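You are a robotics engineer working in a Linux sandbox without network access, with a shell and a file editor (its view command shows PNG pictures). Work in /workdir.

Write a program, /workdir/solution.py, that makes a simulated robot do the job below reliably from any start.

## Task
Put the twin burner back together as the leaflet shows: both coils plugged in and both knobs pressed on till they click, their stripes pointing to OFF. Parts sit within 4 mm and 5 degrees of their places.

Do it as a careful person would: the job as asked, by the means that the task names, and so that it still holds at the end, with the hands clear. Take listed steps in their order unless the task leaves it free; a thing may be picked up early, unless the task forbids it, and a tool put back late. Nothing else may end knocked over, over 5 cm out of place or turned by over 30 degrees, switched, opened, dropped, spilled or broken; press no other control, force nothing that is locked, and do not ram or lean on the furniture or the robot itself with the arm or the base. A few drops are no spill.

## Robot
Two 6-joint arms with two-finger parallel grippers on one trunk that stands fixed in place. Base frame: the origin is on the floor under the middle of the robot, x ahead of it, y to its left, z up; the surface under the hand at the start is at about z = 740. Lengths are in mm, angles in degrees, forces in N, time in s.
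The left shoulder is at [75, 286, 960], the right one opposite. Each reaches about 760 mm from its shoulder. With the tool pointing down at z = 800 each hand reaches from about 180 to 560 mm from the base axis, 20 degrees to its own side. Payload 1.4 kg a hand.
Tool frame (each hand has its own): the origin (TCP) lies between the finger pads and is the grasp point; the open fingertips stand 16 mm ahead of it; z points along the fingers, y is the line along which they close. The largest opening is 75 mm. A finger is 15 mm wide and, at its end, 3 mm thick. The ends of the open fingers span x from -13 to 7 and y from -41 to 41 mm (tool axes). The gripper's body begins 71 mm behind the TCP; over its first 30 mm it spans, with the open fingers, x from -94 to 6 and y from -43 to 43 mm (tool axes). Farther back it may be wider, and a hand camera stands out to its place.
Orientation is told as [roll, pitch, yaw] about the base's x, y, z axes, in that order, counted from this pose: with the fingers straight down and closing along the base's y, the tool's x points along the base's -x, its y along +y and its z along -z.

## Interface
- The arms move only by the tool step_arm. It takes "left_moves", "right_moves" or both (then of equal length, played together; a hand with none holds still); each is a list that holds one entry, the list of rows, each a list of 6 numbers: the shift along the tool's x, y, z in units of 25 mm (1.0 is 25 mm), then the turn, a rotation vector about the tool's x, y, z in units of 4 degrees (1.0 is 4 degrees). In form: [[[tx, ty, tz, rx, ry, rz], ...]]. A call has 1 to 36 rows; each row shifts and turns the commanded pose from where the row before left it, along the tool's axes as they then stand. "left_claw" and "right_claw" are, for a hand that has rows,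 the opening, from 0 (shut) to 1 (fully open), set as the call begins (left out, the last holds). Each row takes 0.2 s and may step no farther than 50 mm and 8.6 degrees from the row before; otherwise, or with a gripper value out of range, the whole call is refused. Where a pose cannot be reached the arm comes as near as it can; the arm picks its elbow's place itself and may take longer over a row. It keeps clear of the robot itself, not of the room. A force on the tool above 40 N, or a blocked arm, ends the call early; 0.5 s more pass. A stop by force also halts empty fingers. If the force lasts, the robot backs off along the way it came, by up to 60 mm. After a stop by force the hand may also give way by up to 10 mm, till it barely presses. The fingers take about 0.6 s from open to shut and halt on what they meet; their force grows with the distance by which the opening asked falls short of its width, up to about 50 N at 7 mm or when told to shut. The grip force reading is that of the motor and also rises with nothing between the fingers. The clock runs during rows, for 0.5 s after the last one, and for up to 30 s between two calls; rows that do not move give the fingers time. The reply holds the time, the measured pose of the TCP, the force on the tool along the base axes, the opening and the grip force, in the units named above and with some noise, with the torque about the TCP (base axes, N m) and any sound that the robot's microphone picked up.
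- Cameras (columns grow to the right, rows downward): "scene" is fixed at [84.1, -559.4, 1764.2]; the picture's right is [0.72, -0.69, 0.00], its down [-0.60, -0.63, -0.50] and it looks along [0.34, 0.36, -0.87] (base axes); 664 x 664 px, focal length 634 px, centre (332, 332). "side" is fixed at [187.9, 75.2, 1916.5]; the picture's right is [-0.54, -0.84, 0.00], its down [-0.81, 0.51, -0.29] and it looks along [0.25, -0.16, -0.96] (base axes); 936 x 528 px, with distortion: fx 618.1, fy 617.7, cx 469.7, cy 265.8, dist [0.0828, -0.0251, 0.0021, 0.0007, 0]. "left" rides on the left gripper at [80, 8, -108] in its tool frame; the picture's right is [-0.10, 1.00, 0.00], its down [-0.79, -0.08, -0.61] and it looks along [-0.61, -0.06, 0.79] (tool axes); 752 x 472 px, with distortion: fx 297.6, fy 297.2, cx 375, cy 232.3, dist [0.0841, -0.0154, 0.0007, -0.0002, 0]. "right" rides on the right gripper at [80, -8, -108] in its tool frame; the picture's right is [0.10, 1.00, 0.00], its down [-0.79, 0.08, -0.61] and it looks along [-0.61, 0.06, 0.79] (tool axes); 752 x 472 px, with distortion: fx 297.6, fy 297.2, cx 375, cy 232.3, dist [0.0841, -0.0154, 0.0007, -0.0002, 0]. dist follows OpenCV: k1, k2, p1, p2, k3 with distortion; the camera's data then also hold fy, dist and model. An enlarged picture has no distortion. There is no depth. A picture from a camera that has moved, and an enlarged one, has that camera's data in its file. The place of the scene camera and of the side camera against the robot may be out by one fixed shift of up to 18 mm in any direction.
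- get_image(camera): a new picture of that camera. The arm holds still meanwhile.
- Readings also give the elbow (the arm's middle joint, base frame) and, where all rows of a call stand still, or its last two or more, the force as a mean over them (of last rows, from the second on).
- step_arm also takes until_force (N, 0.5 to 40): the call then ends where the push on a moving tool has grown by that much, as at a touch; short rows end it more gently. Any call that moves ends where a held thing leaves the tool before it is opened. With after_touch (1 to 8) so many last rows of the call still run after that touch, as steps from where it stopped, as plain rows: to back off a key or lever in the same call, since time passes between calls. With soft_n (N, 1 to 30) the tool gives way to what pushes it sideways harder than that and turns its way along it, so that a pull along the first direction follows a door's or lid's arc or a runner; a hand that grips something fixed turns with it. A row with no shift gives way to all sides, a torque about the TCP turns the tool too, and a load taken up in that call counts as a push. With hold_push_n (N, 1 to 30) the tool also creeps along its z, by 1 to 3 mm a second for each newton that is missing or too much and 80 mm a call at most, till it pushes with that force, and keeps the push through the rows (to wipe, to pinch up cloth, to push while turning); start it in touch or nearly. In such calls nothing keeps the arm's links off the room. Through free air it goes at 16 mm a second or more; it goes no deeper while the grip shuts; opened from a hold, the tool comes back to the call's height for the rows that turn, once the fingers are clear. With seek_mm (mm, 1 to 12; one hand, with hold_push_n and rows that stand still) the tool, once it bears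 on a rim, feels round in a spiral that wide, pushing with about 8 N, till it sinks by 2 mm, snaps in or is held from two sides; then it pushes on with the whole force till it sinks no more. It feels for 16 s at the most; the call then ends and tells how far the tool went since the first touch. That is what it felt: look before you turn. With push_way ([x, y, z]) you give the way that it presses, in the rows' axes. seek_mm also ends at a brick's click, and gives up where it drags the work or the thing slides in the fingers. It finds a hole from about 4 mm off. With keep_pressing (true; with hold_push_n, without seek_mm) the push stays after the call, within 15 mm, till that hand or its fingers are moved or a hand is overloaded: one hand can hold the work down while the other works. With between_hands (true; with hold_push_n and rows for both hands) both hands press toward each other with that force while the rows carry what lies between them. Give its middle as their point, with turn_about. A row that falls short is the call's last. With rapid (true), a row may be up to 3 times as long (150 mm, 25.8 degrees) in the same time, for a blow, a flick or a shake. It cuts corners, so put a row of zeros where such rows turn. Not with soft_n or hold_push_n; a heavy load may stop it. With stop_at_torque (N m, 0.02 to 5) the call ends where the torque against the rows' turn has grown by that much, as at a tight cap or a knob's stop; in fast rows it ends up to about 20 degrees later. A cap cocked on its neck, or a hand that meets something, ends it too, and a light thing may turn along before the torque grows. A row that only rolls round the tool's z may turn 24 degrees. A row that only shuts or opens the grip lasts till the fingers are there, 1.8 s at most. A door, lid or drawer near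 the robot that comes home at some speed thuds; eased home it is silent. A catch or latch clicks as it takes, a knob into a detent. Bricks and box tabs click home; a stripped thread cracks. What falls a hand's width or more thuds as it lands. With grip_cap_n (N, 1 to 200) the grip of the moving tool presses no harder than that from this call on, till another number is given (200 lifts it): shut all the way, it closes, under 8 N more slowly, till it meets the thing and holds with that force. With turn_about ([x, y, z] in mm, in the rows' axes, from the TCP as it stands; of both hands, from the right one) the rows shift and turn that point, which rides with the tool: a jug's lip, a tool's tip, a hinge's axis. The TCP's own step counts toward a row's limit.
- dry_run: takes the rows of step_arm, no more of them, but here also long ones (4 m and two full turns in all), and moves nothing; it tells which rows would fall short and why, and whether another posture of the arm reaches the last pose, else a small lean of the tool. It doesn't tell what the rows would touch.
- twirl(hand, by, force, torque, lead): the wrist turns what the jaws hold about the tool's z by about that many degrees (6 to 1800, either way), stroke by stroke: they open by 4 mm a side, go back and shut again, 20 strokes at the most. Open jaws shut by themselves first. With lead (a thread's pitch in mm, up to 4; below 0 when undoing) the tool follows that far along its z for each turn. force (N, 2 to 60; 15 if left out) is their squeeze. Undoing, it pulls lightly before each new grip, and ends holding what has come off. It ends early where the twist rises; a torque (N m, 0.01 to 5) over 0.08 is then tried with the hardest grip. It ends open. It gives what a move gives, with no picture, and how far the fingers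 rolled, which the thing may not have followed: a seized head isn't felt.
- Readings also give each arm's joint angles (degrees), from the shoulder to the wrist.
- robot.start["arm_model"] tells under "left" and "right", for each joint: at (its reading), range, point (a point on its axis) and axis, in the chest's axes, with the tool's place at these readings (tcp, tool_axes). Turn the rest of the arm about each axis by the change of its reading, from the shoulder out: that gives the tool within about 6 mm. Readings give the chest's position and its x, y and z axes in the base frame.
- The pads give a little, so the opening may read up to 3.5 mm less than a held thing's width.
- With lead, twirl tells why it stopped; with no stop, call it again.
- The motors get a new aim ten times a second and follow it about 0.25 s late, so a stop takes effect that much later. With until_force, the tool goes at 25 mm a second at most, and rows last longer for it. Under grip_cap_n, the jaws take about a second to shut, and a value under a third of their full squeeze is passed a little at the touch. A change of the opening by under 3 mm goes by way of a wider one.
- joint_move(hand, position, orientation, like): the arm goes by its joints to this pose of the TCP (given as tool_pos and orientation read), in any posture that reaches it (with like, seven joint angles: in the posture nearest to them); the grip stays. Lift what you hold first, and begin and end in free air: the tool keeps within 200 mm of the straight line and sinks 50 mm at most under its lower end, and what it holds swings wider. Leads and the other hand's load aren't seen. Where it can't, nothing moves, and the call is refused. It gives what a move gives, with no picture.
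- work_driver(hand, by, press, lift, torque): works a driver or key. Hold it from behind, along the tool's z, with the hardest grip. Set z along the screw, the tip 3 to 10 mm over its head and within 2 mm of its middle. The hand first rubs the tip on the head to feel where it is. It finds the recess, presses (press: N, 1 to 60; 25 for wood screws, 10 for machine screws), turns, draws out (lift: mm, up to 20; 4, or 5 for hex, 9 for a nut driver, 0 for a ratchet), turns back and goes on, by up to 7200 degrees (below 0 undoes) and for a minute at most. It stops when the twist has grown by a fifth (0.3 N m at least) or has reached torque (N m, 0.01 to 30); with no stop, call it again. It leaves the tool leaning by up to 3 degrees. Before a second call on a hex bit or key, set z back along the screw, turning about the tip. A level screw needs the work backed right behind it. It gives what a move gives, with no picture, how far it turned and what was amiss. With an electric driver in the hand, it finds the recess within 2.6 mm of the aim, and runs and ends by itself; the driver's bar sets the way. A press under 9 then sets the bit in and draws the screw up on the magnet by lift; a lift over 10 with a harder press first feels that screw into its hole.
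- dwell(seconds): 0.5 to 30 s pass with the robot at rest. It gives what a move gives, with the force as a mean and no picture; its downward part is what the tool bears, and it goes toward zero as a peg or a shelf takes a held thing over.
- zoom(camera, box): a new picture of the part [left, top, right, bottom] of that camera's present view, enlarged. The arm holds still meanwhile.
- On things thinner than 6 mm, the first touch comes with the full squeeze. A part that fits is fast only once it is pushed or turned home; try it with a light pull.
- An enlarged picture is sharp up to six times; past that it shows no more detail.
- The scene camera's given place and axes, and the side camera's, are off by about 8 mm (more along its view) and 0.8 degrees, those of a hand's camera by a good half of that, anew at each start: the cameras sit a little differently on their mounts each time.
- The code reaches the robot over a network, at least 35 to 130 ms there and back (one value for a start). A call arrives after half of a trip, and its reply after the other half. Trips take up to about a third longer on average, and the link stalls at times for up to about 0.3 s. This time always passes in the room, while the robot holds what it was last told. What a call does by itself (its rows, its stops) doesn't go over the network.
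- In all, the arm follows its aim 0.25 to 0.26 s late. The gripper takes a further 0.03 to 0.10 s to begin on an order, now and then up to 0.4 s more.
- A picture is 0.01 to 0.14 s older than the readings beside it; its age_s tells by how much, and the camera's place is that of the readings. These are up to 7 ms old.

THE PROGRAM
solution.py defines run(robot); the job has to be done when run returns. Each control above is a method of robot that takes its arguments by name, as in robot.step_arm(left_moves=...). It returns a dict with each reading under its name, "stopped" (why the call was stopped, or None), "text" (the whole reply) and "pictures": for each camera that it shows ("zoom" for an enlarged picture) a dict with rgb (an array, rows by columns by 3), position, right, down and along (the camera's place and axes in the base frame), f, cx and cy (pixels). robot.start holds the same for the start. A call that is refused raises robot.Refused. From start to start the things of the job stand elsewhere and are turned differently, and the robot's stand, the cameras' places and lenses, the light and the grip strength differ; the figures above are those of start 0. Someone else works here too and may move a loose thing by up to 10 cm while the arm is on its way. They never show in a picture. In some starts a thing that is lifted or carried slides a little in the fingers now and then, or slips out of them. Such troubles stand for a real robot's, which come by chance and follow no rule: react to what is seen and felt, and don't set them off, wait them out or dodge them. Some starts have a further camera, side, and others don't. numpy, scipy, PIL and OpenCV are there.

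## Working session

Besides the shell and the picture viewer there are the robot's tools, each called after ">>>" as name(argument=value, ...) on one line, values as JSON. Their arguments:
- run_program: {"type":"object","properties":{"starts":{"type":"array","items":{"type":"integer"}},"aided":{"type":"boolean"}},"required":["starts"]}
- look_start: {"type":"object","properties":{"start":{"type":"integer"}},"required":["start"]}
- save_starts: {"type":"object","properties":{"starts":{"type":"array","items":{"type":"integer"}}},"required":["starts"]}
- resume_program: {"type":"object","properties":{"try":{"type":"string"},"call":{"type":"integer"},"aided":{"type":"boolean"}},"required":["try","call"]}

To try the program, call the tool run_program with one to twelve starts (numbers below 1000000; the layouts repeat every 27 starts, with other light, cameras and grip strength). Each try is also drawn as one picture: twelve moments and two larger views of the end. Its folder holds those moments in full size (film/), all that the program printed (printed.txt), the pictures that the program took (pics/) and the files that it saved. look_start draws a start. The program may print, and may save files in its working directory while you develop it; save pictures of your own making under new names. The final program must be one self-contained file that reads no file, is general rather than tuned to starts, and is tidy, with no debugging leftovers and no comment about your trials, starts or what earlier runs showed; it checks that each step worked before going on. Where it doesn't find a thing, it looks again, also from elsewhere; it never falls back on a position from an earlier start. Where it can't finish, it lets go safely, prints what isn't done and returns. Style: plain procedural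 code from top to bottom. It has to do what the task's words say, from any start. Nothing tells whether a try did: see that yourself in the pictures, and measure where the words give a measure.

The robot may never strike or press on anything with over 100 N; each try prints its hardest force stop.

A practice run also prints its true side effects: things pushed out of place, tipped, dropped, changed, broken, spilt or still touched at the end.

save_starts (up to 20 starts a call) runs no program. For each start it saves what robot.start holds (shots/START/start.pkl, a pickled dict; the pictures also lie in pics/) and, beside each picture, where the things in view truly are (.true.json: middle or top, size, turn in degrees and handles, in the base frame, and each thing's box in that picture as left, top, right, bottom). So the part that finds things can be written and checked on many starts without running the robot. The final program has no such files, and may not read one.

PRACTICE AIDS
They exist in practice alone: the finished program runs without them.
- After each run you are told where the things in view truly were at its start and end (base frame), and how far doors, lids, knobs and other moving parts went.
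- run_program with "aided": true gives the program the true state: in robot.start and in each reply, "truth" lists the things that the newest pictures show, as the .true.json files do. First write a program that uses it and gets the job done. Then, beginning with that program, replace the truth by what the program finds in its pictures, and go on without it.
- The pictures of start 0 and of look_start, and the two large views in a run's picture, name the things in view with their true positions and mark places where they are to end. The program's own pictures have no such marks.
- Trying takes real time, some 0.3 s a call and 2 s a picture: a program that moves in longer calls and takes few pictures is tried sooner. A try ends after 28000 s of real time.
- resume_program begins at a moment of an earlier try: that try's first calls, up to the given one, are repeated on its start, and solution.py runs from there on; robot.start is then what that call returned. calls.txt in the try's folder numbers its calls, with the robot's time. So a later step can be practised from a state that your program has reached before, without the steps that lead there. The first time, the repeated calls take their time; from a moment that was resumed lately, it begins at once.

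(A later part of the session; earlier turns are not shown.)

```bash
cd /workdir; ls; ls dev runs; wc -l dev/*.py; cat dev/mk.sh
```

```text
dev
pics
runs
shots
solution.py
start0
dev:
T.py
d0_log.py
e1.py
e2.py
e3.py
e4.py
e5.py
ed.py
gather.py
kin.py
logw.py
mk.sh
models0.py
mont.py
mov0.py
p1_core.py
p2_see.py
p3_cal.py
p4_find.py
p5_hand.py
p6_job.py
py
sv.py
tl.py
tools.py
vis.py

runs:
002_start0
003_start0
004_start0
004_start2
004_start5
005_start0
005_start12
005_start17
005_start19
006_start13
006_start3
006_start6
006_start9
007_start0
007_start1
007_start10
007_start11
007_start16
007_start18
007_start19
007_start4
007_start6
007_start9
008_start0
008_start4
008_start9
009_start0
009_start4
009_start9
010_start0
010_start4
010_start9
   72 dev/T.py
   45 dev/d0_log.py
   24 dev/e1.py
   28 dev/e2.py
   41 dev/e3.py
   21 dev/e4.py
   11 dev/e5.py
   13 dev/ed.py
   28 dev/gather.py
   55 dev/kin.py
   18 dev/logw.py
   24 dev/models0.py
   11 dev/mont.py
   36 dev/mov0.py
  330 dev/p1_core.py
  389 dev/p2_see.py
  113 dev/p3_cal.py
  104 dev/p4_find.py
  168 dev/p5_hand.py
   90 dev/p6_job.py
   18 dev/sv.py
   17 dev/tl.py
   42 dev/tools.py
  134 dev/vis.py
 1832 total
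#!/bin/bash
cd /workdir/dev; cat p[0-9]_*.py "$@" > ../solution.py; ./py -m py_compile ../solution.py; rm -rf ../__pycache__
```

```bash
cd /workdir/dev; cat p1_core.py
```

```text
"""Puts the twin burner together: drip bowls, trim rings, coils, knobs.

Things are found and measured by fitting their edges in the hand cameras' pictures.
Poses are 4 x 4 matrices in the robot's base frame, in mm.
"""
import itertools

import cv2
import numpy as np

TABLE, BOARD, DECK = 740.0, 748.0, 797.5
HANDS = ('left', 'right')


# ---------------------------------------------------------------- geometry

def unit(v):
    v = np.asarray(v, float)
    return v / (np.linalg.norm(v, axis=-1, keepdims=True) + 1e-12)


def frame(R=np.eye(3), p=(0, 0, 0)):
    T = np.eye(4)
    T[:3, :3], T[:3, 3] = R, p
    return T


def inverse(T):
    return frame(T[:3, :3].T, -T[:3, :3].T @ T[:3, 3])


def apply(T, P):
    return np.asarray(P, float) @ T[:3, :3].T + T[:3, 3]


def turn(v):
    return cv2.Rodrigues(np.array(v, float))[0]


def turn_vector(R):
    v = np.array([R[2, 1] - R[1, 2], R[0, 2] - R[2, 0], R[1, 0] - R[0, 1]]) / 2
    sin, cos = np.linalg.norm(v), (np.trace(R) - 1) / 2
    return v * np.arctan2(sin, cos) / max(sin, 1e-12) if cos > -0.9 else cv2.Rodrigues(R)[0].ravel()


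def squared_up(columns):
    u, _, vt = np.linalg.svd(np.array(columns, float).T)
    return u @ vt


def spin(yaw):
    return turn([0, 0, np.radians(yaw)])


def pointing(yaw, lean=0.0, roll=0.0):
    """Tool axes: fingers down, then leaning away from the hand's camera, which looks along yaw."""
    return spin(yaw) @ turn([0, -np.radians(lean), 0]) @ turn([np.radians(roll), 0, 0]) @ np.diag([-1.0, 1.0, -1.0])


def yaw_of(T):
    return np.degrees(np.arctan2(T[1, 0], T[0, 0]))


def tilt_of(T):
    return np.degrees(np.arccos(np.clip(T[2, 2], -1, 1)))


def wrap(angle):
    return (angle + 180) % 360 - 180


def shifted(T, by):
    return frame(T[:3, :3], T[:3, 3] + by)


def nudged(T, x, pivot):
    R = turn(np.radians(x[3:6]))
    return frame(R, pivot - R @ pivot + x[:3]) @ T


def gap(A, B):
    """Shift (mm) and turn (degrees) that lead from pose A to pose B."""
    return np.r_[B[:3, 3] - A[:3, 3], np.degrees(turn_vector(B[:3, :3] @ A[:3, :3].T))]


def between(A, B, share):
    return nudged(A, gap(A, B) * share, A[:3, 3])


def least_squares(residuals, x, rounds=6):
    """Gauss-Newton steps in which residuals far over 2 count less."""
    for _ in range(rounds):
        r = residuals(x)
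        J = np.stack([(residuals(x + 0.01 * d) - r) / 0.01 for d in np.eye(len(x))], 1)
        w = 1 / np.sqrt(1 + (r / 2) ** 2)
        x = x - np.linalg.solve(J.T @ (J * w[:, None]), J.T @ (w * r))
    return x


# ---------------------------------------------------------------- the arms

JOINTS = [0, 1, 3, 4, 5, 6]
SLACK = np.radians([0.5, 1.55, 1.05, 1.15, 1.05, 0.85])    # how far friction lets each joint trail its aim
STRAIGHT = np.radians(18)                                  # the elbow's reading with the arm stretched out
LEAST_STEP = np.radians(0.3)                               # a joint that breaks loose goes at least so far


def read_pose(reply, hand):
    roll, pitch, yaw = reply[hand + '_orientation']
    return frame(pointing(yaw, -pitch, roll), reply[hand + '_tool_pos'])


def camera_pose(picture):
    return frame(squared_up([picture['right'], picture['down'], picture['along']]), picture['position'])


def make_arm(robot, hand):
    model, picture = robot.start['arm_model'][hand], robot.start['pictures'][hand]
    chest = np.array(robot.start['chest position'], float)
    mount = inverse(read_pose(robot.start, hand)) @ camera_pose(picture)
    arm = dict(robot=robot, hand=hand, side=1 if hand == 'left' else -1,
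               at=np.radians(model['at'])[JOINTS], range=np.radians(model['range'])[JOINTS],
               points=np.array(model['point'])[JOINTS] + chest, axes=unit(model['axis'])[JOINTS],
               tool=frame(squared_up(model['tool_axes']), model['tcp'] + chest),
               offset=np.zeros(6), sag=np.zeros(6),
               told_mount=mount, seen_mount=mount, mount=mount, lens=make_lens(picture), lead=np.array([-SLACK, SLACK]),
               aim_known=True)
    arm['range'][2, 0] = STRAIGHT
    take_readings(arm, robot.start)
    arm['aim'] = arm['q']
    return arm


def make_arms(robot):
    arms = [make_arm(robot, hand) for hand in HANDS]
    arms[0]['other'], arms[1]['other'] = arms[1], arms[0]
    return arms


def chain(arm, q):
    """The tool's pose and the joints' axes and points at these angles."""
    R, p, axes, points = np.eye(3), np.zeros(3), [], []
    for axis, point, angle in zip(arm['axes'], arm['points'], q - arm['at']):
        axes.append(R @ axis)
        points.append(R @ point + p)
        R = R @ turn(axis * angle)
        p = points[-1] - R @ point
    return frame(R, p) @ arm['tool'], np.array(axes), np.array(points)


def true_chain(arm, q):
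    """The same as the arm truly stands: each joint is off by a fixed angle and sags under its load."""
    T, axes, points = chain(arm, q)
    weights = [(2, 13.0, points[2]), (3, 10.0, points[3]), (6, 10.0, apply(T, [-44, 0, -110]))]
    torque = np.zeros(6)
    for borne_by, weight, place in weights:
        lever = (place - points[:borne_by]) / 1000
        torque[:borne_by] += weight * (lever[:, 0] * axes[:borne_by, 1] - lever[:, 1] * axes[:borne_by, 0])
    return chain(arm, q + arm['offset'] + arm['sag'] * torque)


def tool_pose(arm, q=None):
    return true_chain(arm, arm['q'] if q is None else q)[0]


def jacobian(axes, points, at):
    return np.vstack([np.cross(axes, at - points).T, np.degrees(axes.T)])


def solve(arm, goal, q, kinematics=true_chain):
    """Joint readings near q that put the tool at the goal, and how far they miss it."""
    weight = np.array([1, 1, 1, 3, 3, 3.0])
    for _ in range(25):
        T, axes, points = kinematics(arm, q)
        error = gap(T, goal) * weight
        if np.abs(error).max() < 0.01:
            break
        J = jacobian(axes, points, T[:3, 3]) * weight[:, None]
        step = np.linalg.solve(J.T @ J + 9 * np.eye(6), J.T @ error)
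        q = np.clip(q + step * min(1, 0.5 / np.abs(step).max()), *arm['range'].T)
    return q, np.abs(error).max()


def bearing(arm, p):
    d = np.asarray(p)[:2] - arm['points'][0, :2]
    return np.degrees(np.arctan2(d[1], d[0]))


def distance(arm, p):
    return np.linalg.norm(np.asarray(p)[:2] - arm['points'][0, :2])


def posture(arm, goal, margin=5.0):
    """Joint readings for a tool pose, or None if it lies out of easy reach."""
    home, q, wrist = arm['tool'], arm['at'].copy(), apply(goal, [-44, 0, -150])
    if np.hypot(distance(arm, wrist), wrist[2] - arm['points'][1, 2]) > 630:
        return None
    swing = wrap(bearing(arm, apply(goal, [-44, 0, -200])) - bearing(arm, apply(home, [-44, 0, -200])))
    twist = wrap(np.degrees(np.arctan2(-goal[0, 1], goal[1, 1]) - np.arctan2(-home[0, 1], home[1, 1])) - swing)
    q[[0, 5]] += np.radians([swing, twist]) * np.sign(arm['axes'][[0, 5], 2])
    q[5] = np.radians(wrap(np.degrees(q[5])))
    q, miss = solve(arm, goal, np.clip(q, *arm['range'].T))
    room = np.degrees(np.minimum(q - arm['range'][:, 0], arm['range'][:, 1] - q))
    return q if miss < 0.3 and room.min() > margin and room[2] > margin + 5 else None


def take_readings(arm, reply):
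    hand = arm['hand']
    arm['q'] = solve(arm, read_pose(reply, hand), np.radians(reply[hand + '_joint angles'])[JOINTS], chain)[0]
    arm['width'] = reply[hand + '_width']
    arm['reply'] = reply


def rows_between(A, B):
    size = gap(A, B)
    count = int(max(np.linalg.norm(size[:3]) / 48, np.linalg.norm(size[3:]) / 8.3)) + 1
    poses = [between(A, B, k / count) for k in range(count + 1)]
    steps = [inverse(a) @ b for a, b in zip(poses, poses[1:])]
    return [np.r_[T[:3, 3] / 25, np.degrees(turn_vector(T[:3, :3])) / 4].tolist() for T in steps]


def send(arm, rows, opening=None, **options):
    if opening is not None:
        options[arm['hand'] + '_claw'] = float(np.clip(opening / 75, 0, 1))
    reply = arm['robot'].step_arm(**{arm['hand'] + '_moves': [rows]}, **options)
    for each in (arm, arm['other']):
        take_readings(each, reply)
        if 'commanded pose is now the measured' in reply['text']:
            each['aim'], each['aim_known'] = each['q'], True
    if 'out of reach' in reply['text']:
        arm['aim'], arm['aim_known'], reply['stopped'] = arm['q'], False, 'out of reach'
    return reply


def reset_aim(arm):
    """In free air: makes the present pose the commanded one."""
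    hand, reply = arm['hand'], arm['reply']
    arm['aim'], arm['aim_known'] = arm['q'], True
    take_readings(arm, arm['robot'].joint_move(hand=hand, position=reply[hand + '_tool_pos'], orientation=reply[hand + '_orientation'],
                                               like=reply[hand + '_joint angles']))


def play(arm, path, still=2, opening=None, free=True, **options):
    """Runs through a list of joint readings, aiming ahead of each joint by what friction holds it back."""
    before = at = arm['q']
    rows, way = [], np.zeros(6, int)
    for q in path:
        moves = np.abs(q - at) > np.radians(0.08)
        way = np.where(moves, q > at, way)
        aim = np.where(moves, q + arm['lead'][way, range(6)], arm['aim'])
        aim = np.clip(aim, arm['range'][:, 0] + 0.005, arm['range'][:, 1] - 0.005)
        rows += rows_between(chain(arm, arm['aim'])[0], chain(arm, aim)[0])
        arm['aim'], at = aim, np.where(moves, q, at)
    rows += [[0.0] * 6] * still
    for k in range(0, len(rows), 36):
        reply = send(arm, rows[k:k + 36], opening if k == 0 else None, **options)
        if reply['stopped']:
            return reply
    if free:
        learn_lead(arm, before, at, way)
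    return reply


def learn_lead(arm, before, wanted, way):
    trail = arm['aim'] - arm['q']
    for j in range(6):
        sign = 2 * way[j] - 1
        surprise = trail[j] - arm['lead'][way[j], j]
        slow = LEAST_STEP * 0.9 < abs(wanted[j] - before[j]) < np.radians(6)
        if slow and (abs(arm['q'][j] - before[j]) > np.radians(0.1) or sign * surprise > 0):
            arm['lead'][way[j], j] += 0.6 * surprise
            arm['lead'][1 - way[j], j] += 0.3 * surprise
        beyond = trail[j] - np.clip(trail[j], arm['lead'][0, j] - 2 * LEAST_STEP, arm['lead'][1, j] + 2 * LEAST_STEP)
        arm['lead'][:, j] += beyond


def eased(count):
    s = np.arange(1, count + 1) / count
    return (s + s * s * (3 - 2 * s) * 2) / 3


def glide(arm, goal, step=12.0, **options):
    """Moves the tool in a straight line."""
    start, q, path = tool_pose(arm), arm['q'], []
    size = gap(start, goal)
    for share in eased(int(max(np.linalg.norm(size[:3]) / step, np.linalg.norm(size[3:]) / 4)) + 1):
        q = solve(arm, between(start, goal, share), q)[0]
        path.append(q)
    return play(arm, path, **options)


def swing(arm, q_goal, floor=0.0, **options):
    """Moves by the joints, with the tool's height changing evenly and not under the floor."""
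    q_start, path = arm['q'], []
    z_start, z_goal = tool_pose(arm)[2, 3], tool_pose(arm, q_goal)[2, 3]
    poses = [tool_pose(arm, q_start + (q_goal - q_start) * s) for s in np.linspace(0, 1, 7)]
    steps = np.array([gap(a, b) for a, b in zip(poses, poses[1:])])
    count = int(max(np.linalg.norm(steps[:, :3], axis=1).sum() / 33, np.linalg.norm(steps[:, 3:], axis=1).sum() / 6)) + 2
    for share in eased(count)[:-1]:
        q = q_start + (q_goal - q_start) * share
        T = tool_pose(arm, q)
        T[2, 3] = max(z_start + (z_goal - z_start) * share, floor)
        path.append(solve(arm, T, q)[0])
    return play(arm, path + [q_goal], **options)


def settle(arm, goal, point=(0, 0, 0), weight=(1, 1, 1, 0.6, 0.6, 0.6), within=0.8, tries=4):
    """Brings a point of the tool to its goal by steps of the few joints that serve best."""
    offset, weight = frame(p=point), np.array(weight, float)
    for attempt in range(tries + 1):
        T, axes, points = true_chain(arm, arm['q'])
        error = gap(T @ offset, goal @ offset) * weight
        if np.linalg.norm(error) < within or attempt == tries:
            break
        J = jacobian(axes, points, apply(T, point)) * weight[:, None]
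        best, least = None, 0.9 * error @ error
        for used in map(np.array, itertools.product((0, 1), repeat=6)):
            step = np.linalg.solve((J * used).T @ (J * used) + 100 * np.eye(6), (J * used).T @ error)
            step = used * np.sign(step) * np.maximum(np.abs(step), LEAST_STEP)
            cost = np.sum((error - J @ step) ** 2) + np.sum((J * used * np.radians(0.1)) ** 2)
            if cost < least:
                best, least = step, cost
        if best is None:
            break
        play(arm, [arm['q'] + best])
    return np.linalg.norm(error)


def set_opening(arm, opening, rows=4, **options):
    return send(arm, [[0.0] * 6] * rows, opening, **options)
```

```bash
cd /workdir/dev; cat p2_see.py
```

```text
# ---------------------------------------------------------------- pictures

def make_lens(picture):
    return dict(f=np.array([picture['f'], picture.get('fy', picture['f'])]), dist=picture.get('dist'),
                centre=np.array([picture['cx'], picture['cy']]) - 0.5, size=picture['rgb'].shape[1::-1])


def project(view, P):
    X = (np.asarray(P, float) - view['pose'][:3, 3]) @ view['pose'][:3, :3]
    u = X[..., :2] / np.maximum(X[..., 2:], 1e-3)
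    if view['dist'] is not None:
        k1, k2, p1, p2, _ = view['dist']
        x, y = u[..., 0], u[..., 1]
        r2 = np.minimum(x * x + y * y, 3.0)
        k = 1 + r2 * (k1 + r2 * k2)
        u = np.stack([x * k + 2 * p1 * x * y + p2 * (r2 + 2 * x * x), y * k + p1 * (r2 + 2 * y * y) + 2 * p2 * x * y], -1)
    return np.clip(u * view['f'] + view['centre'], -2e4, 2e4)


def sample(image, u, mode=cv2.INTER_LINEAR):
    return cv2.remap(image, u[..., 0].astype(np.float32), u[..., 1].astype(np.float32), mode)


def is_free(view, u):
    return sample(view['free'], u if u.ndim == 3 else u[:, None], cv2.INTER_NEAREST).reshape(u.shape[:-1]) > 0


def without(view, T, solids, margin=1.0):
    """The view with the places blanked that these convex solids hide."""
    hidden = np.zeros_like(view['free'])
    for solid in solids:
        cv2.fillConvexPoly(hidden, cv2.convexHull(project(view, apply(T, solid)).astype(np.int32)), 1)
    pixels = int(margin * view['f'][0] / 140)
    return dict(view, free=view['free'] & (1 - cv2.dilate(hidden, np.ones((2 * pixels + 1,) * 2, np.uint8))))


def gripper_solids(width):
    tip = [[4, 0, 16], [4, 3, 16], [-9, 0, 16], [-9, 3, 16], [4, 7, -6], [7, 10, -22], [7, 0, -22], [-42, 0, -22]]
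    root = [[7, 10, -22], [7, 0, -22], [-42, 0, -22], [-85, 0, -58], [7, 0, -58], [7, 25, -52], [7, 25, -62], [-20, 25, -62]]
    body = list(itertools.product((7, -85), (-44, 44), (-61, -80)))
    return [np.add(part, [0, width / 2, 0]) * [1, side, 1] for part in (tip, root) for side in (1, -1)] + [body]


def make_view(arm, picture):
    q = solve(arm, camera_pose(picture) @ inverse(arm['told_mount']), arm['q'], chain)[0]
    tool = tool_pose(arm, q)
    view = dict(make_lens(picture), q=q, tool=tool, pose=tool @ arm['mount'],
                rgb=cv2.GaussianBlur(picture['rgb'].astype(np.float32), (0, 0), 0.7),
                free=np.ones(picture['rgb'].shape[:2], np.uint8))
    return without(view, tool, gripper_solids(arm['width']))


def look(arm):
    return make_view(arm, arm['robot'].get_image(camera=arm['hand'])['pictures'][arm['hand']])


def look_closely(arm, points):
    """An enlarged picture of the part of the view that holds these points."""
    size = np.array(arm['lens']['size'], float)
    u = np.clip(project(dict(arm['lens'], pose=tool_pose(arm) @ arm['mount']), points), 0, size)
    half = size * np.clip(np.max(np.ptp(u, axis=0) / size) / 2, 1 / 10, 0.49)
    middle = np.clip((u.min(0) + u.max(0)) / 2, half, size - half)
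    box = np.r_[middle - half, middle + half].astype(int).tolist()
    return make_view(arm, arm['robot'].zoom(camera=arm['hand'], box=box)['pictures']['zoom'])


def from_above(view, middle, half, mm=2.0):
    """The view redrawn as if the camera, where it stands, looked straight down on a level patch."""
    eye, size = view['pose'][:3, 3], (np.array(half[::-1]) * 2 / mm).astype(int)
    columns, rows = np.meshgrid(np.arange(size[0]) - size[0] / 2, np.arange(size[1]) - size[1] / 2)
    P = np.array(middle) - np.stack([rows * mm, columns * mm, 0 * rows], -1)
    u, X = project(view, P), apply(inverse(view['pose']), P)
    return dict(pose=frame(np.array([[0, -1, 0], [-1, 0, 0], [0, 0, -1]]), eye), f=np.full(2, (eye[2] - middle[2]) / mm), dist=None,
                centre=size / 2 + (np.array(middle) - eye)[1::-1] / mm, rgb=sample(view['rgb'], u),
                free=(is_free(view, u) & (X[..., 2] > 0.5 * np.linalg.norm(X, axis=-1))).astype(np.uint8))


# ---------------------------------------------------------------- edge models
# An edge is a row: point, direction, side, kind. Its kind tells what rises towards that side:
# anything either way, the brightest colour channel, the dimmest one, or the saturation.

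ANY, BRIGHT, PALE, VIVID = range(4)
UP = np.array([0.0, 0.0, 1.0])


def shades(rgb):
    most, least = np.maximum(np.maximum(rgb[..., 0], rgb[..., 1]), rgb[..., 2]), np.minimum(np.minimum(rgb[..., 0], rgb[..., 1]), rgb[..., 2])
    return most, least, 200 * (most - least) / (most + 20)


def edges(P, along, side, kind):
    return np.c_[P, np.broadcast_to(along, P.shape), np.broadcast_to(side, P.shape), np.full(len(P), kind)]


def rays(count):
    angle = np.arange(count) * 2 * np.pi / count
    return np.c_[np.cos(angle), np.sin(angle), np.zeros(count)]


def circle(centre, radius, sign, kind, count=72):
    out = rays(count)
    return edges(centre + radius * out, np.cross(UP, out), sign * out, kind)


def segment(a, b, side, kind, count):
    a, b = np.array(a, float), np.array(b, float)
    return edges(a + (b - a) * ((np.arange(count) + 0.5) / count)[:, None], unit(b - a), side, kind)


def tube(E, radius, eye, kind):
    """The two outlines of a dark tube around a line of edges."""
    across = unit(np.cross(E[:, 3:6], E[:, :3] - eye))
    return np.vstack([edges(E[:, :3] + s * radius * across, E[:, 3:6], s * across, kind) for s in (1, -1)])


def rod(a, b, radius, eye, kind, count):
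    return tube(segment(a, b, 0, kind, count), radius, eye, kind)


def drum(*profile):
    return np.vstack([rays(32) * radius + UP * height for radius, height in profile])


def brick(xs, ys, zs):
    return np.array(list(itertools.product(xs, ys, zs)), float)


def flattened(P, eye):
    ahead = unit(-eye)
    right = unit(np.cross(ahead, [0.31, 0.95, 0.02]))
    X = (P - eye) @ np.array([right, np.cross(ahead, right), ahead]).T
    return (X[:, :2] / X[:, 2:] * np.linalg.norm(eye)).astype(np.float32)


def clear_of(E, solids, eye, margin=0.4):
    """Those edges that are seen beside the solids, not before or behind them."""
    u = flattened(E[:, :3], eye)
    keep = np.ones(len(E), bool)
    for solid in solids:
        hull = cv2.convexHull(flattened(solid, eye))[:, 0]
        out = unit(np.roll(hull, -1, 0) - hull) @ [[0, -1], [1, 0]]
        keep &= np.max(np.sum((u[:, None] - hull) * out, 2), 1) > margin
    return E[keep]


def outline(solid, eye, kind, count):
    flat = flattened(solid, eye)
    order = cv2.convexHull(flat, returnPoints=False)[:, 0]
    after = np.roll(order, -1)
    length = np.linalg.norm(flat[after] - flat[order], axis=1)
    way = (np.arange(count) + 0.5) / count * length.sum()
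    k = np.searchsorted(np.cumsum(length), way)
    along = solid[after[k]] - solid[order[k]]
    P = solid[after[k]] - along * ((np.cumsum(length)[k] - way) / length[k])[:, None]
    side = unit(np.cross(along, P - eye))
    return edges(P, unit(along), side * np.sign(np.sum(side * (P - solid.mean(0)), 1))[:, None], kind)


def finger_edges(width):
    z = [15.3, 10, 2, -6, -14, -22, -30]
    outer = np.c_[[4, 3.7, 3.85, 3.65, 5.6, 6.5, 6.7], [2.84, 3.97, 5.27, 6.83, 7.2, 9.5, 12.75], z]
    inner = np.c_[[-9, -13.8, -20.4, -27.5, -34.6, -41.3, -48.5], [0.1, 0.1, 0.05, 0.5, 1, 1.4, 2], z]
    tip = np.array([[4, 0.5, 16], [4, 1.9, 16]])
    E = []
    for s in (1, -1):
        for line, side in ((outer, [0, s, 0]), (inner, [0, -s, 0]), (tip, UP)):
            line = (line + [0, width / 2, 0]) * [1, s, 1]
            E += [segment(a, b, side, BRIGHT, 6) for a, b in zip(line, line[1:])]
    return np.vstack(E)


# The burner's frame: on the deck, midway between the wells, x towards the terminal blocks and OFF.
# The parts' frames: in the middle of their undersides, x towards the prongs or the stripe.
BASE = dict(well_y=100.8, well_r=69.3, stem_x=-88.6, stem_y=31.3, stem_r=2.95, stem_h=13.0, block_x=99.2, block_d=21.4,
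            block_w=22.0, block_h=21.7, hole_y=12.0, hole_z=15.5, hole_w=2.9, hole_h=2.7, near=-121.0, far=122.3, end=195.0)
BOWL = dict(r=77.5, rim_z=22.0, h=23.0, lip=66.4, lip_z=21.9, hole=19.9, hole_z=1.3)
RING = dict(r=86.0, top_r=82.9, h=8.0, inner=67.9)
COIL = dict(r0=33.2, pitch=11.75, tube=3.7, z=11.2, hub_r=13.0, hub_h=13.6, leg_r=80.5, leg_h=6.9, leg_w=1.25,
            plate_x0=86.0, plate_x1=96.0, plate_w=15.6, plate_h=10.5, lead_y=12.0, lead_z=7.3, lead_r=3.0, prong_r=1.5, tip=112.0)
KNOB = dict(r=17.0, rim=7.0, top_r=15.6, skirt=8.8, long=16.1, thick=5.9, h=22.2, round=1.7, stripe0=1.9, stripe1=14.6, stripe_w=1.55)


def block_edges(side):
    d = BASE
    x, y, w, h = d['block_x'], side * d['well_y'], d['block_w'], d['block_h']
    E = [segment([x + depth, y - w + 1, h], [x + depth, y + w - 1, h], UP, ANY, 12) for depth in (0, d['block_d'])]
    for s in (1, -1):
        E.append(segment([x, y + s * w, 2], [x, y + s * w, h - 1], [0, s, 0], ANY, 6))
        E.append(segment([x + 1, y + s * w, h], [x + d['block_d'] - 1, y + s * w, h], [0, s, 0], ANY, 6))
        hole = np.array([x, y + s * d['hole_y'], d['hole_z']])
        for out, along, size in ((np.array([0, 1, 0]), UP, d['hole_w']), (UP, np.array([0, 1, 0]), d['hole_h'])):
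            E += [segment(hole + k * size * out - 1.8 * along, hole + k * size * out + 1.8 * along, k * out, BRIGHT, 3) for k in (1, -1)]
    return np.vstack(E)


def stem_edges(side, eye, count=6):
    foot = np.array([BASE['stem_x'], side * BASE['stem_y'], 0])
    return rod(foot + 1.5 * UP, foot + 10 * UP, BASE['stem_r'], eye, PALE, count)


def deck_edges(eye):
    near, far, end, E = BASE['near'] + 3, BASE['far'] - 3, BASE['end'] - 3, []
    for a, b, out in (([near, -185], [near, 185], [-1, 0, 0]), ([far, -70], [far, 70], [1, 0, 0]),
                      ([-115, end], [115, end], [0, 1, 0]), ([-115, -end], [115, -end], [0, -1, 0])):
        if (eye - np.r_[a, 0]) @ out < -8:
            sides = rod(np.r_[a, -3], np.r_[b, -3], 3, eye, PALE, 30)
            E.append(sides[sides[:, 6:9] @ (out + UP) > 0] * [1, 1, 1, 1, 1, 1, -1, -1, -1, 1])
    return np.vstack(E)


def base_edges(eye, wells=(1, -1), stems=(1, -1)):
    return np.vstack([deck_edges(eye), block_edges(1), block_edges(-1)] + [stem_edges(s, eye) for s in stems]
                     + [circle([0, s * BASE['well_y'], 0], BASE['well_r'], 1, BRIGHT) for s in wells])


def bowl_edges(eye, kind=VIVID):
    d = BOWL
    return np.vstack([circle(UP * d['rim_z'], d['r'], 1, kind), circle(UP * d['lip_z'], d['lip'], 1, ANY, 24),
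                      circle(UP * d['hole_z'], d['hole'], -1, kind, 36)])


def ring_edges(eye, kind=VIVID):
    d = RING
    return np.vstack([circle(UP * d['h'], d['top_r'], 1, kind), circle(UP * d['h'], d['inner'], -1, kind)])


def coil_solids():
    d = COIL
    return [drum((d['hub_r'], 0), (d['hub_r'], d['hub_h'])), brick((d['plate_x0'], d['plate_x1']), (d['plate_w'], -d['plate_w']), (4, d['plate_h']))]


def coil_edges(eye, kind=VIVID):
    d = COIL
    angle = np.radians(np.arange(28, 1050, 7.5))
    out = np.c_[np.cos(angle), np.sin(angle), 0 * angle]
    radius = d['r0'] + d['pitch'] * angle[:, None] / 2 / np.pi
    spiral = edges(out * radius + UP * d['z'], np.cross(UP, out) + out * d['pitch'] / 2 / np.pi / radius, 0, kind)
    outer, inner = np.split(tube(spiral, d['tube'], eye, kind), 2)
    if outer[0, 6:9] @ out[0] < 0:
        outer, inner = inner, outer
    apart = d['pitch'] * np.sum(outer[:, 6:9] * out, 1) > 2 * d['tube'] + 1.5
    E = [outer[apart | (angle > angle[-1] - 2 * np.pi)], inner[apart | (angle < angle[0] + 2 * np.pi)]]
    steel = kind if kind == VIVID else ANY
    E.append(circle(UP * d['hub_h'], d['hub_r'], 1, steel, 24))
    for along in rays(6)[1::2]:
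        for across in (np.cross(UP, along), np.cross(along, UP)):
            top = UP * d['leg_h'] + across * d['leg_w']
            E += [segment(top + a * along, top + b * along, across, steel, 3) for a, b in ((17, 26), (73, d['leg_r'] - 1))]
    x0, x1, w, h = d['plate_x0'], d['plate_x1'], d['plate_w'], d['plate_h']
    E += [segment([x, -8, h], [x, 8, h], [s, 0, 0], steel, 6) for x, s in ((x0, -1), (x1, 1))]
    for s in (1, -1):
        lead = np.array([0, s * d['lead_y'], d['lead_z']])
        E.append(segment([x0, s * w, h], [x1, s * w, h], [0, s, 0], steel, 4))
        E.append(rod(lead + [77, 0, 0], lead + [x0 - 2, 0, 0], d['lead_r'], eye, kind, 3))
        prong = rod(lead + [x1 + 1, 0, 0], lead + [d['tip'] - 4, 0, 0], d['prong_r'], eye, steel, 4)
        E.append(clear_of(prong, coil_solids()[1:], eye))
    return np.vstack(E)


def knob_solids():
    d = KNOB
    long, thick, h, r = d['long'], d['thick'], d['h'], d['round']
    fin = [brick((a, -a), (b, -b), (d['skirt'], top)) for a, b, top in ((long, thick - r, h - r), (long - r, thick, h - r), (long - r, thick - r, h))]
    return [drum((d['r'], 0), (d['r'], d['rim']), (d['top_r'], d['skirt'])), np.vstack(fin)]


def stripe_edges():
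    a, b, w, h = KNOB['stripe0'], KNOB['stripe1'], KNOB['stripe_w'], KNOB['h']
    return np.vstack([segment([a, s * w, h], [b, s * w, h], [0, -s, 0], PALE, 8) for s in (1, -1)]
                     + [segment([x, -w * 0.8, h], [x, w * 0.8, h], [s, 0, 0], PALE, 3) for x, s in ((a, 1), (b, -1))])


def knob_edges(eye, _=None):
    skirt, fin = knob_solids()
    return np.vstack([clear_of(outline(skirt, eye, BRIGHT, 64), [fin], eye), clear_of(outline(fin, eye, BRIGHT, 56), [skirt], eye), stripe_edges()])


EDGES = dict(bowl=bowl_edges, ring=ring_edges, coil=coil_edges, knob=knob_edges)


# ---------------------------------------------------------------- fitting models to pictures

def edge_pixels(view, T, E):
    P = apply(T, E[:, :3])
    u = project(view, P)
    along = unit(project(view, P + 0.1 * E[:, 3:6] @ T[:3, :3].T) - u)
    normal = np.c_[-along[:, 1], along[:, 0]]
    side = project(view, P + 0.1 * E[:, 6:9] @ T[:3, :3].T) - u
    return u, normal * np.where(np.sum(normal * side, 1) < 0, -1, 1)[:, None]


def edge_candidates(view, u, normal, kind, reach):
    """For each model edge: how far off the three best picture edges lie across it, and their strength."""
    steps = np.arange(-int(reach) - 3, int(reach) + 4)
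    at = u[:, None] + steps[None, :, None] * normal[:, None]
    profile = sum(sample(view['rgb'], at + k * normal[:, None, ::-1] * [-1, 1]) for k in (-1.5, 0, 1.5)) / 3
    rise = lambda p: (p[:, 2:] - p[:, :-2]) / 2
    layers = shades(profile)
    slope = np.choose(kind[:, None].astype(int), [np.sqrt(np.mean(rise(profile) ** 2, 2))] + [rise(layer) for layer in layers])
    free = is_free(view, at)
    a, b, c = slope[:, :-2], slope[:, 1:-1], slope[:, 2:]
    strength = b / np.where(kind[:, None] == VIVID, 1.3, np.sqrt(0.1 + layers[0][:, 2:-2] / 120))
    strength *= (b > a) & (b >= c) & (strength > 1.5) & free[:, :-4] & free[:, 4:]
    offset = steps[2:-2] + 0.5 * (a - c) / np.minimum(a - 2 * b + c, -1e-6)
    offset += (kind[:, None] == VIVID) * 0.6 * np.log((layers[0][:, 4:] + 20) / (layers[0][:, :-4] + 20))    # blur spreads the brighter side's colour
    best = np.argsort(-strength, 1)[:, :3]
    strength = np.take_along_axis(strength, best, 1)
    strength[strength < 0.25 * strength[:, :1]] = 0
    return np.where(strength > 0, np.take_along_axis(offset, best, 1), 1e3), strength


def fit(model, views, guess, spread, reaches=(12, 6, 3), pivot=(0, 0, 0), start=None):
    """Refines a pose, known within spread (mm and degrees), till the model's edges lie on the pictures' edges."""
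    pivot, prior = apply(guess, pivot), np.diag(1 / np.square(np.array(spread, float)))
    x = np.zeros(6) if start is None else gap(frame(guess[:3, :3], pivot), frame(start[:3, :3], apply(start @ inverse(guess), pivot)))
    for reach in reaches:
        T, found = nudged(guess, x, pivot), []
        for view in views:
            E = model(apply(inverse(T), view['pose'][:3, 3]))
            E = E[is_free(view, project(view, apply(T, E[:, :3])))]
            if len(E):
                u, normal = edge_pixels(view, T, E)
                J = [np.sum(normal * (project(view, apply(nudged(guess, x + d, pivot), E[:, :3])) - u), 1) for d in 0.01 * np.eye(6)]
                found.append((np.stack(J, 1) / 0.01, *edge_candidates(view, u, normal, E[:, 9], reach)))
        if not found:
            return dict(pose=T, share=0.0, count=0, info=prior)
        J, offsets, strength = (np.vstack(part) for part in zip(*found))
        step, rows = np.zeros(6), range(len(J))
        for scale in np.geomspace(max(reach * 0.6, 1), max(reach * 0.2, 0.7), 8):
            weight = np.minimum(strength / 8, 1) / (1 + ((offsets - (J @ step)[:, None]) / scale) ** 2) ** 2
            offset, weight = offsets[rows, weight.argmax(1)], weight.max(1) / (4 * scale ** 2)
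            info = J.T @ (J * weight[:, None]) + prior
            step = np.linalg.solve(info, J.T @ (weight * offset) - prior @ x)
        x = x + step
    hit = np.abs(offset - J @ step) < max(1.2, reach * 0.4)
    return dict(pose=nudged(guess, x, pivot), share=hit.mean(), count=int(hit.sum()), info=info)


def slope_maps(rgb, free, blur):
    """For each kind of edge and 16 directions: how well each pixel shows such an edge."""
    most, least, vivid = shades(rgb)
    inside = cv2.erode(free, np.ones((3, 3), np.uint8), iterations=int(blur) + 1)
    maps = {}
    for kind, layer in ((BRIGHT, 9.2 * most ** 0.6), (PALE, 9.2 * least ** 0.6), (VIVID, vivid)):
        layer = cv2.GaussianBlur(layer, (0, 0), blur)
        gx, gy = (cv2.Sobel(layer, cv2.CV_32F, 1 - k, k) * inside * blur / 3.2 for k in (0, 1))
        size = np.hypot(gx, gy) + 1e-3
        for k, (x, y, _) in enumerate(rays(16)[:8].astype(np.float32)):
            cos = (gx * x + gy * y) / size
            maps[kind, k] = cos * cos * cos * size / (size + 18)
            maps[kind, k + 8] = -maps[kind, k]
    for k in range(8):
        maps[ANY, k] = maps[ANY, k + 8] = np.maximum(np.abs(maps[BRIGHT, k]), np.abs(maps[PALE, k])) - 0.15 * inside
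    return maps


def match(maps, u, normal, kind, span):
    """The mean support for edges at pixels u under every shift of up to span (columns, rows)."""
    height, width = maps[ANY, 0].shape
    score = np.zeros((2 * span[1] + 1, 2 * span[0] + 1), np.float32)
    way = np.round(np.arctan2(normal[:, 1], normal[:, 0]) * 8 / np.pi).astype(int) % 16
    for (x, y), k, w in zip(np.round(u).astype(int) - span, kind.astype(int), way):
        part = maps[k, w][max(y, 0):max(y + len(score), 0), max(x, 0):max(x + score.shape[1], 0)]
        score[max(-y, 0):max(-y, 0) + part.shape[0], max(-x, 0):max(-x, 0) + part.shape[1]] += part
    return score / max(len(u), 1)


def peaks(score, count, apart):
    score, found = score.copy(), []
    for _ in range(count):
        _, value, _, at = cv2.minMaxLoc(score)
        found.append((value, np.array(at) - np.array(score.shape[::-1]) // 2))
        cv2.circle(score, at, int(apart), -1, -1)
    return found


def snap(model, view, guesses, span, count=1, blur=2.0, maps=None, apart=10):
    """Slides guessed poses across the picture by up to span mm; gives the best (score, pose) pairs."""
    maps, found = maps or slope_maps(view['rgb'], view['free'], blur), []
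    eye = view['pose'][:3, 3]
    for T in guesses:
        E = model(apply(inverse(T), eye))
        u, normal = edge_pixels(view, T, E)
        scale = apply(inverse(view['pose']), T[:3, 3])[2] / view['f']
        for value, at in peaks(match(maps, u, normal, E[:, 9], np.minimum(span / scale, 400).astype(int)), count, apart):
            found.append((value, shifted(T, view['pose'][:3, :2] @ (at * scale))))
    return sorted(found, key=lambda pair: -pair[0])[:count]
```

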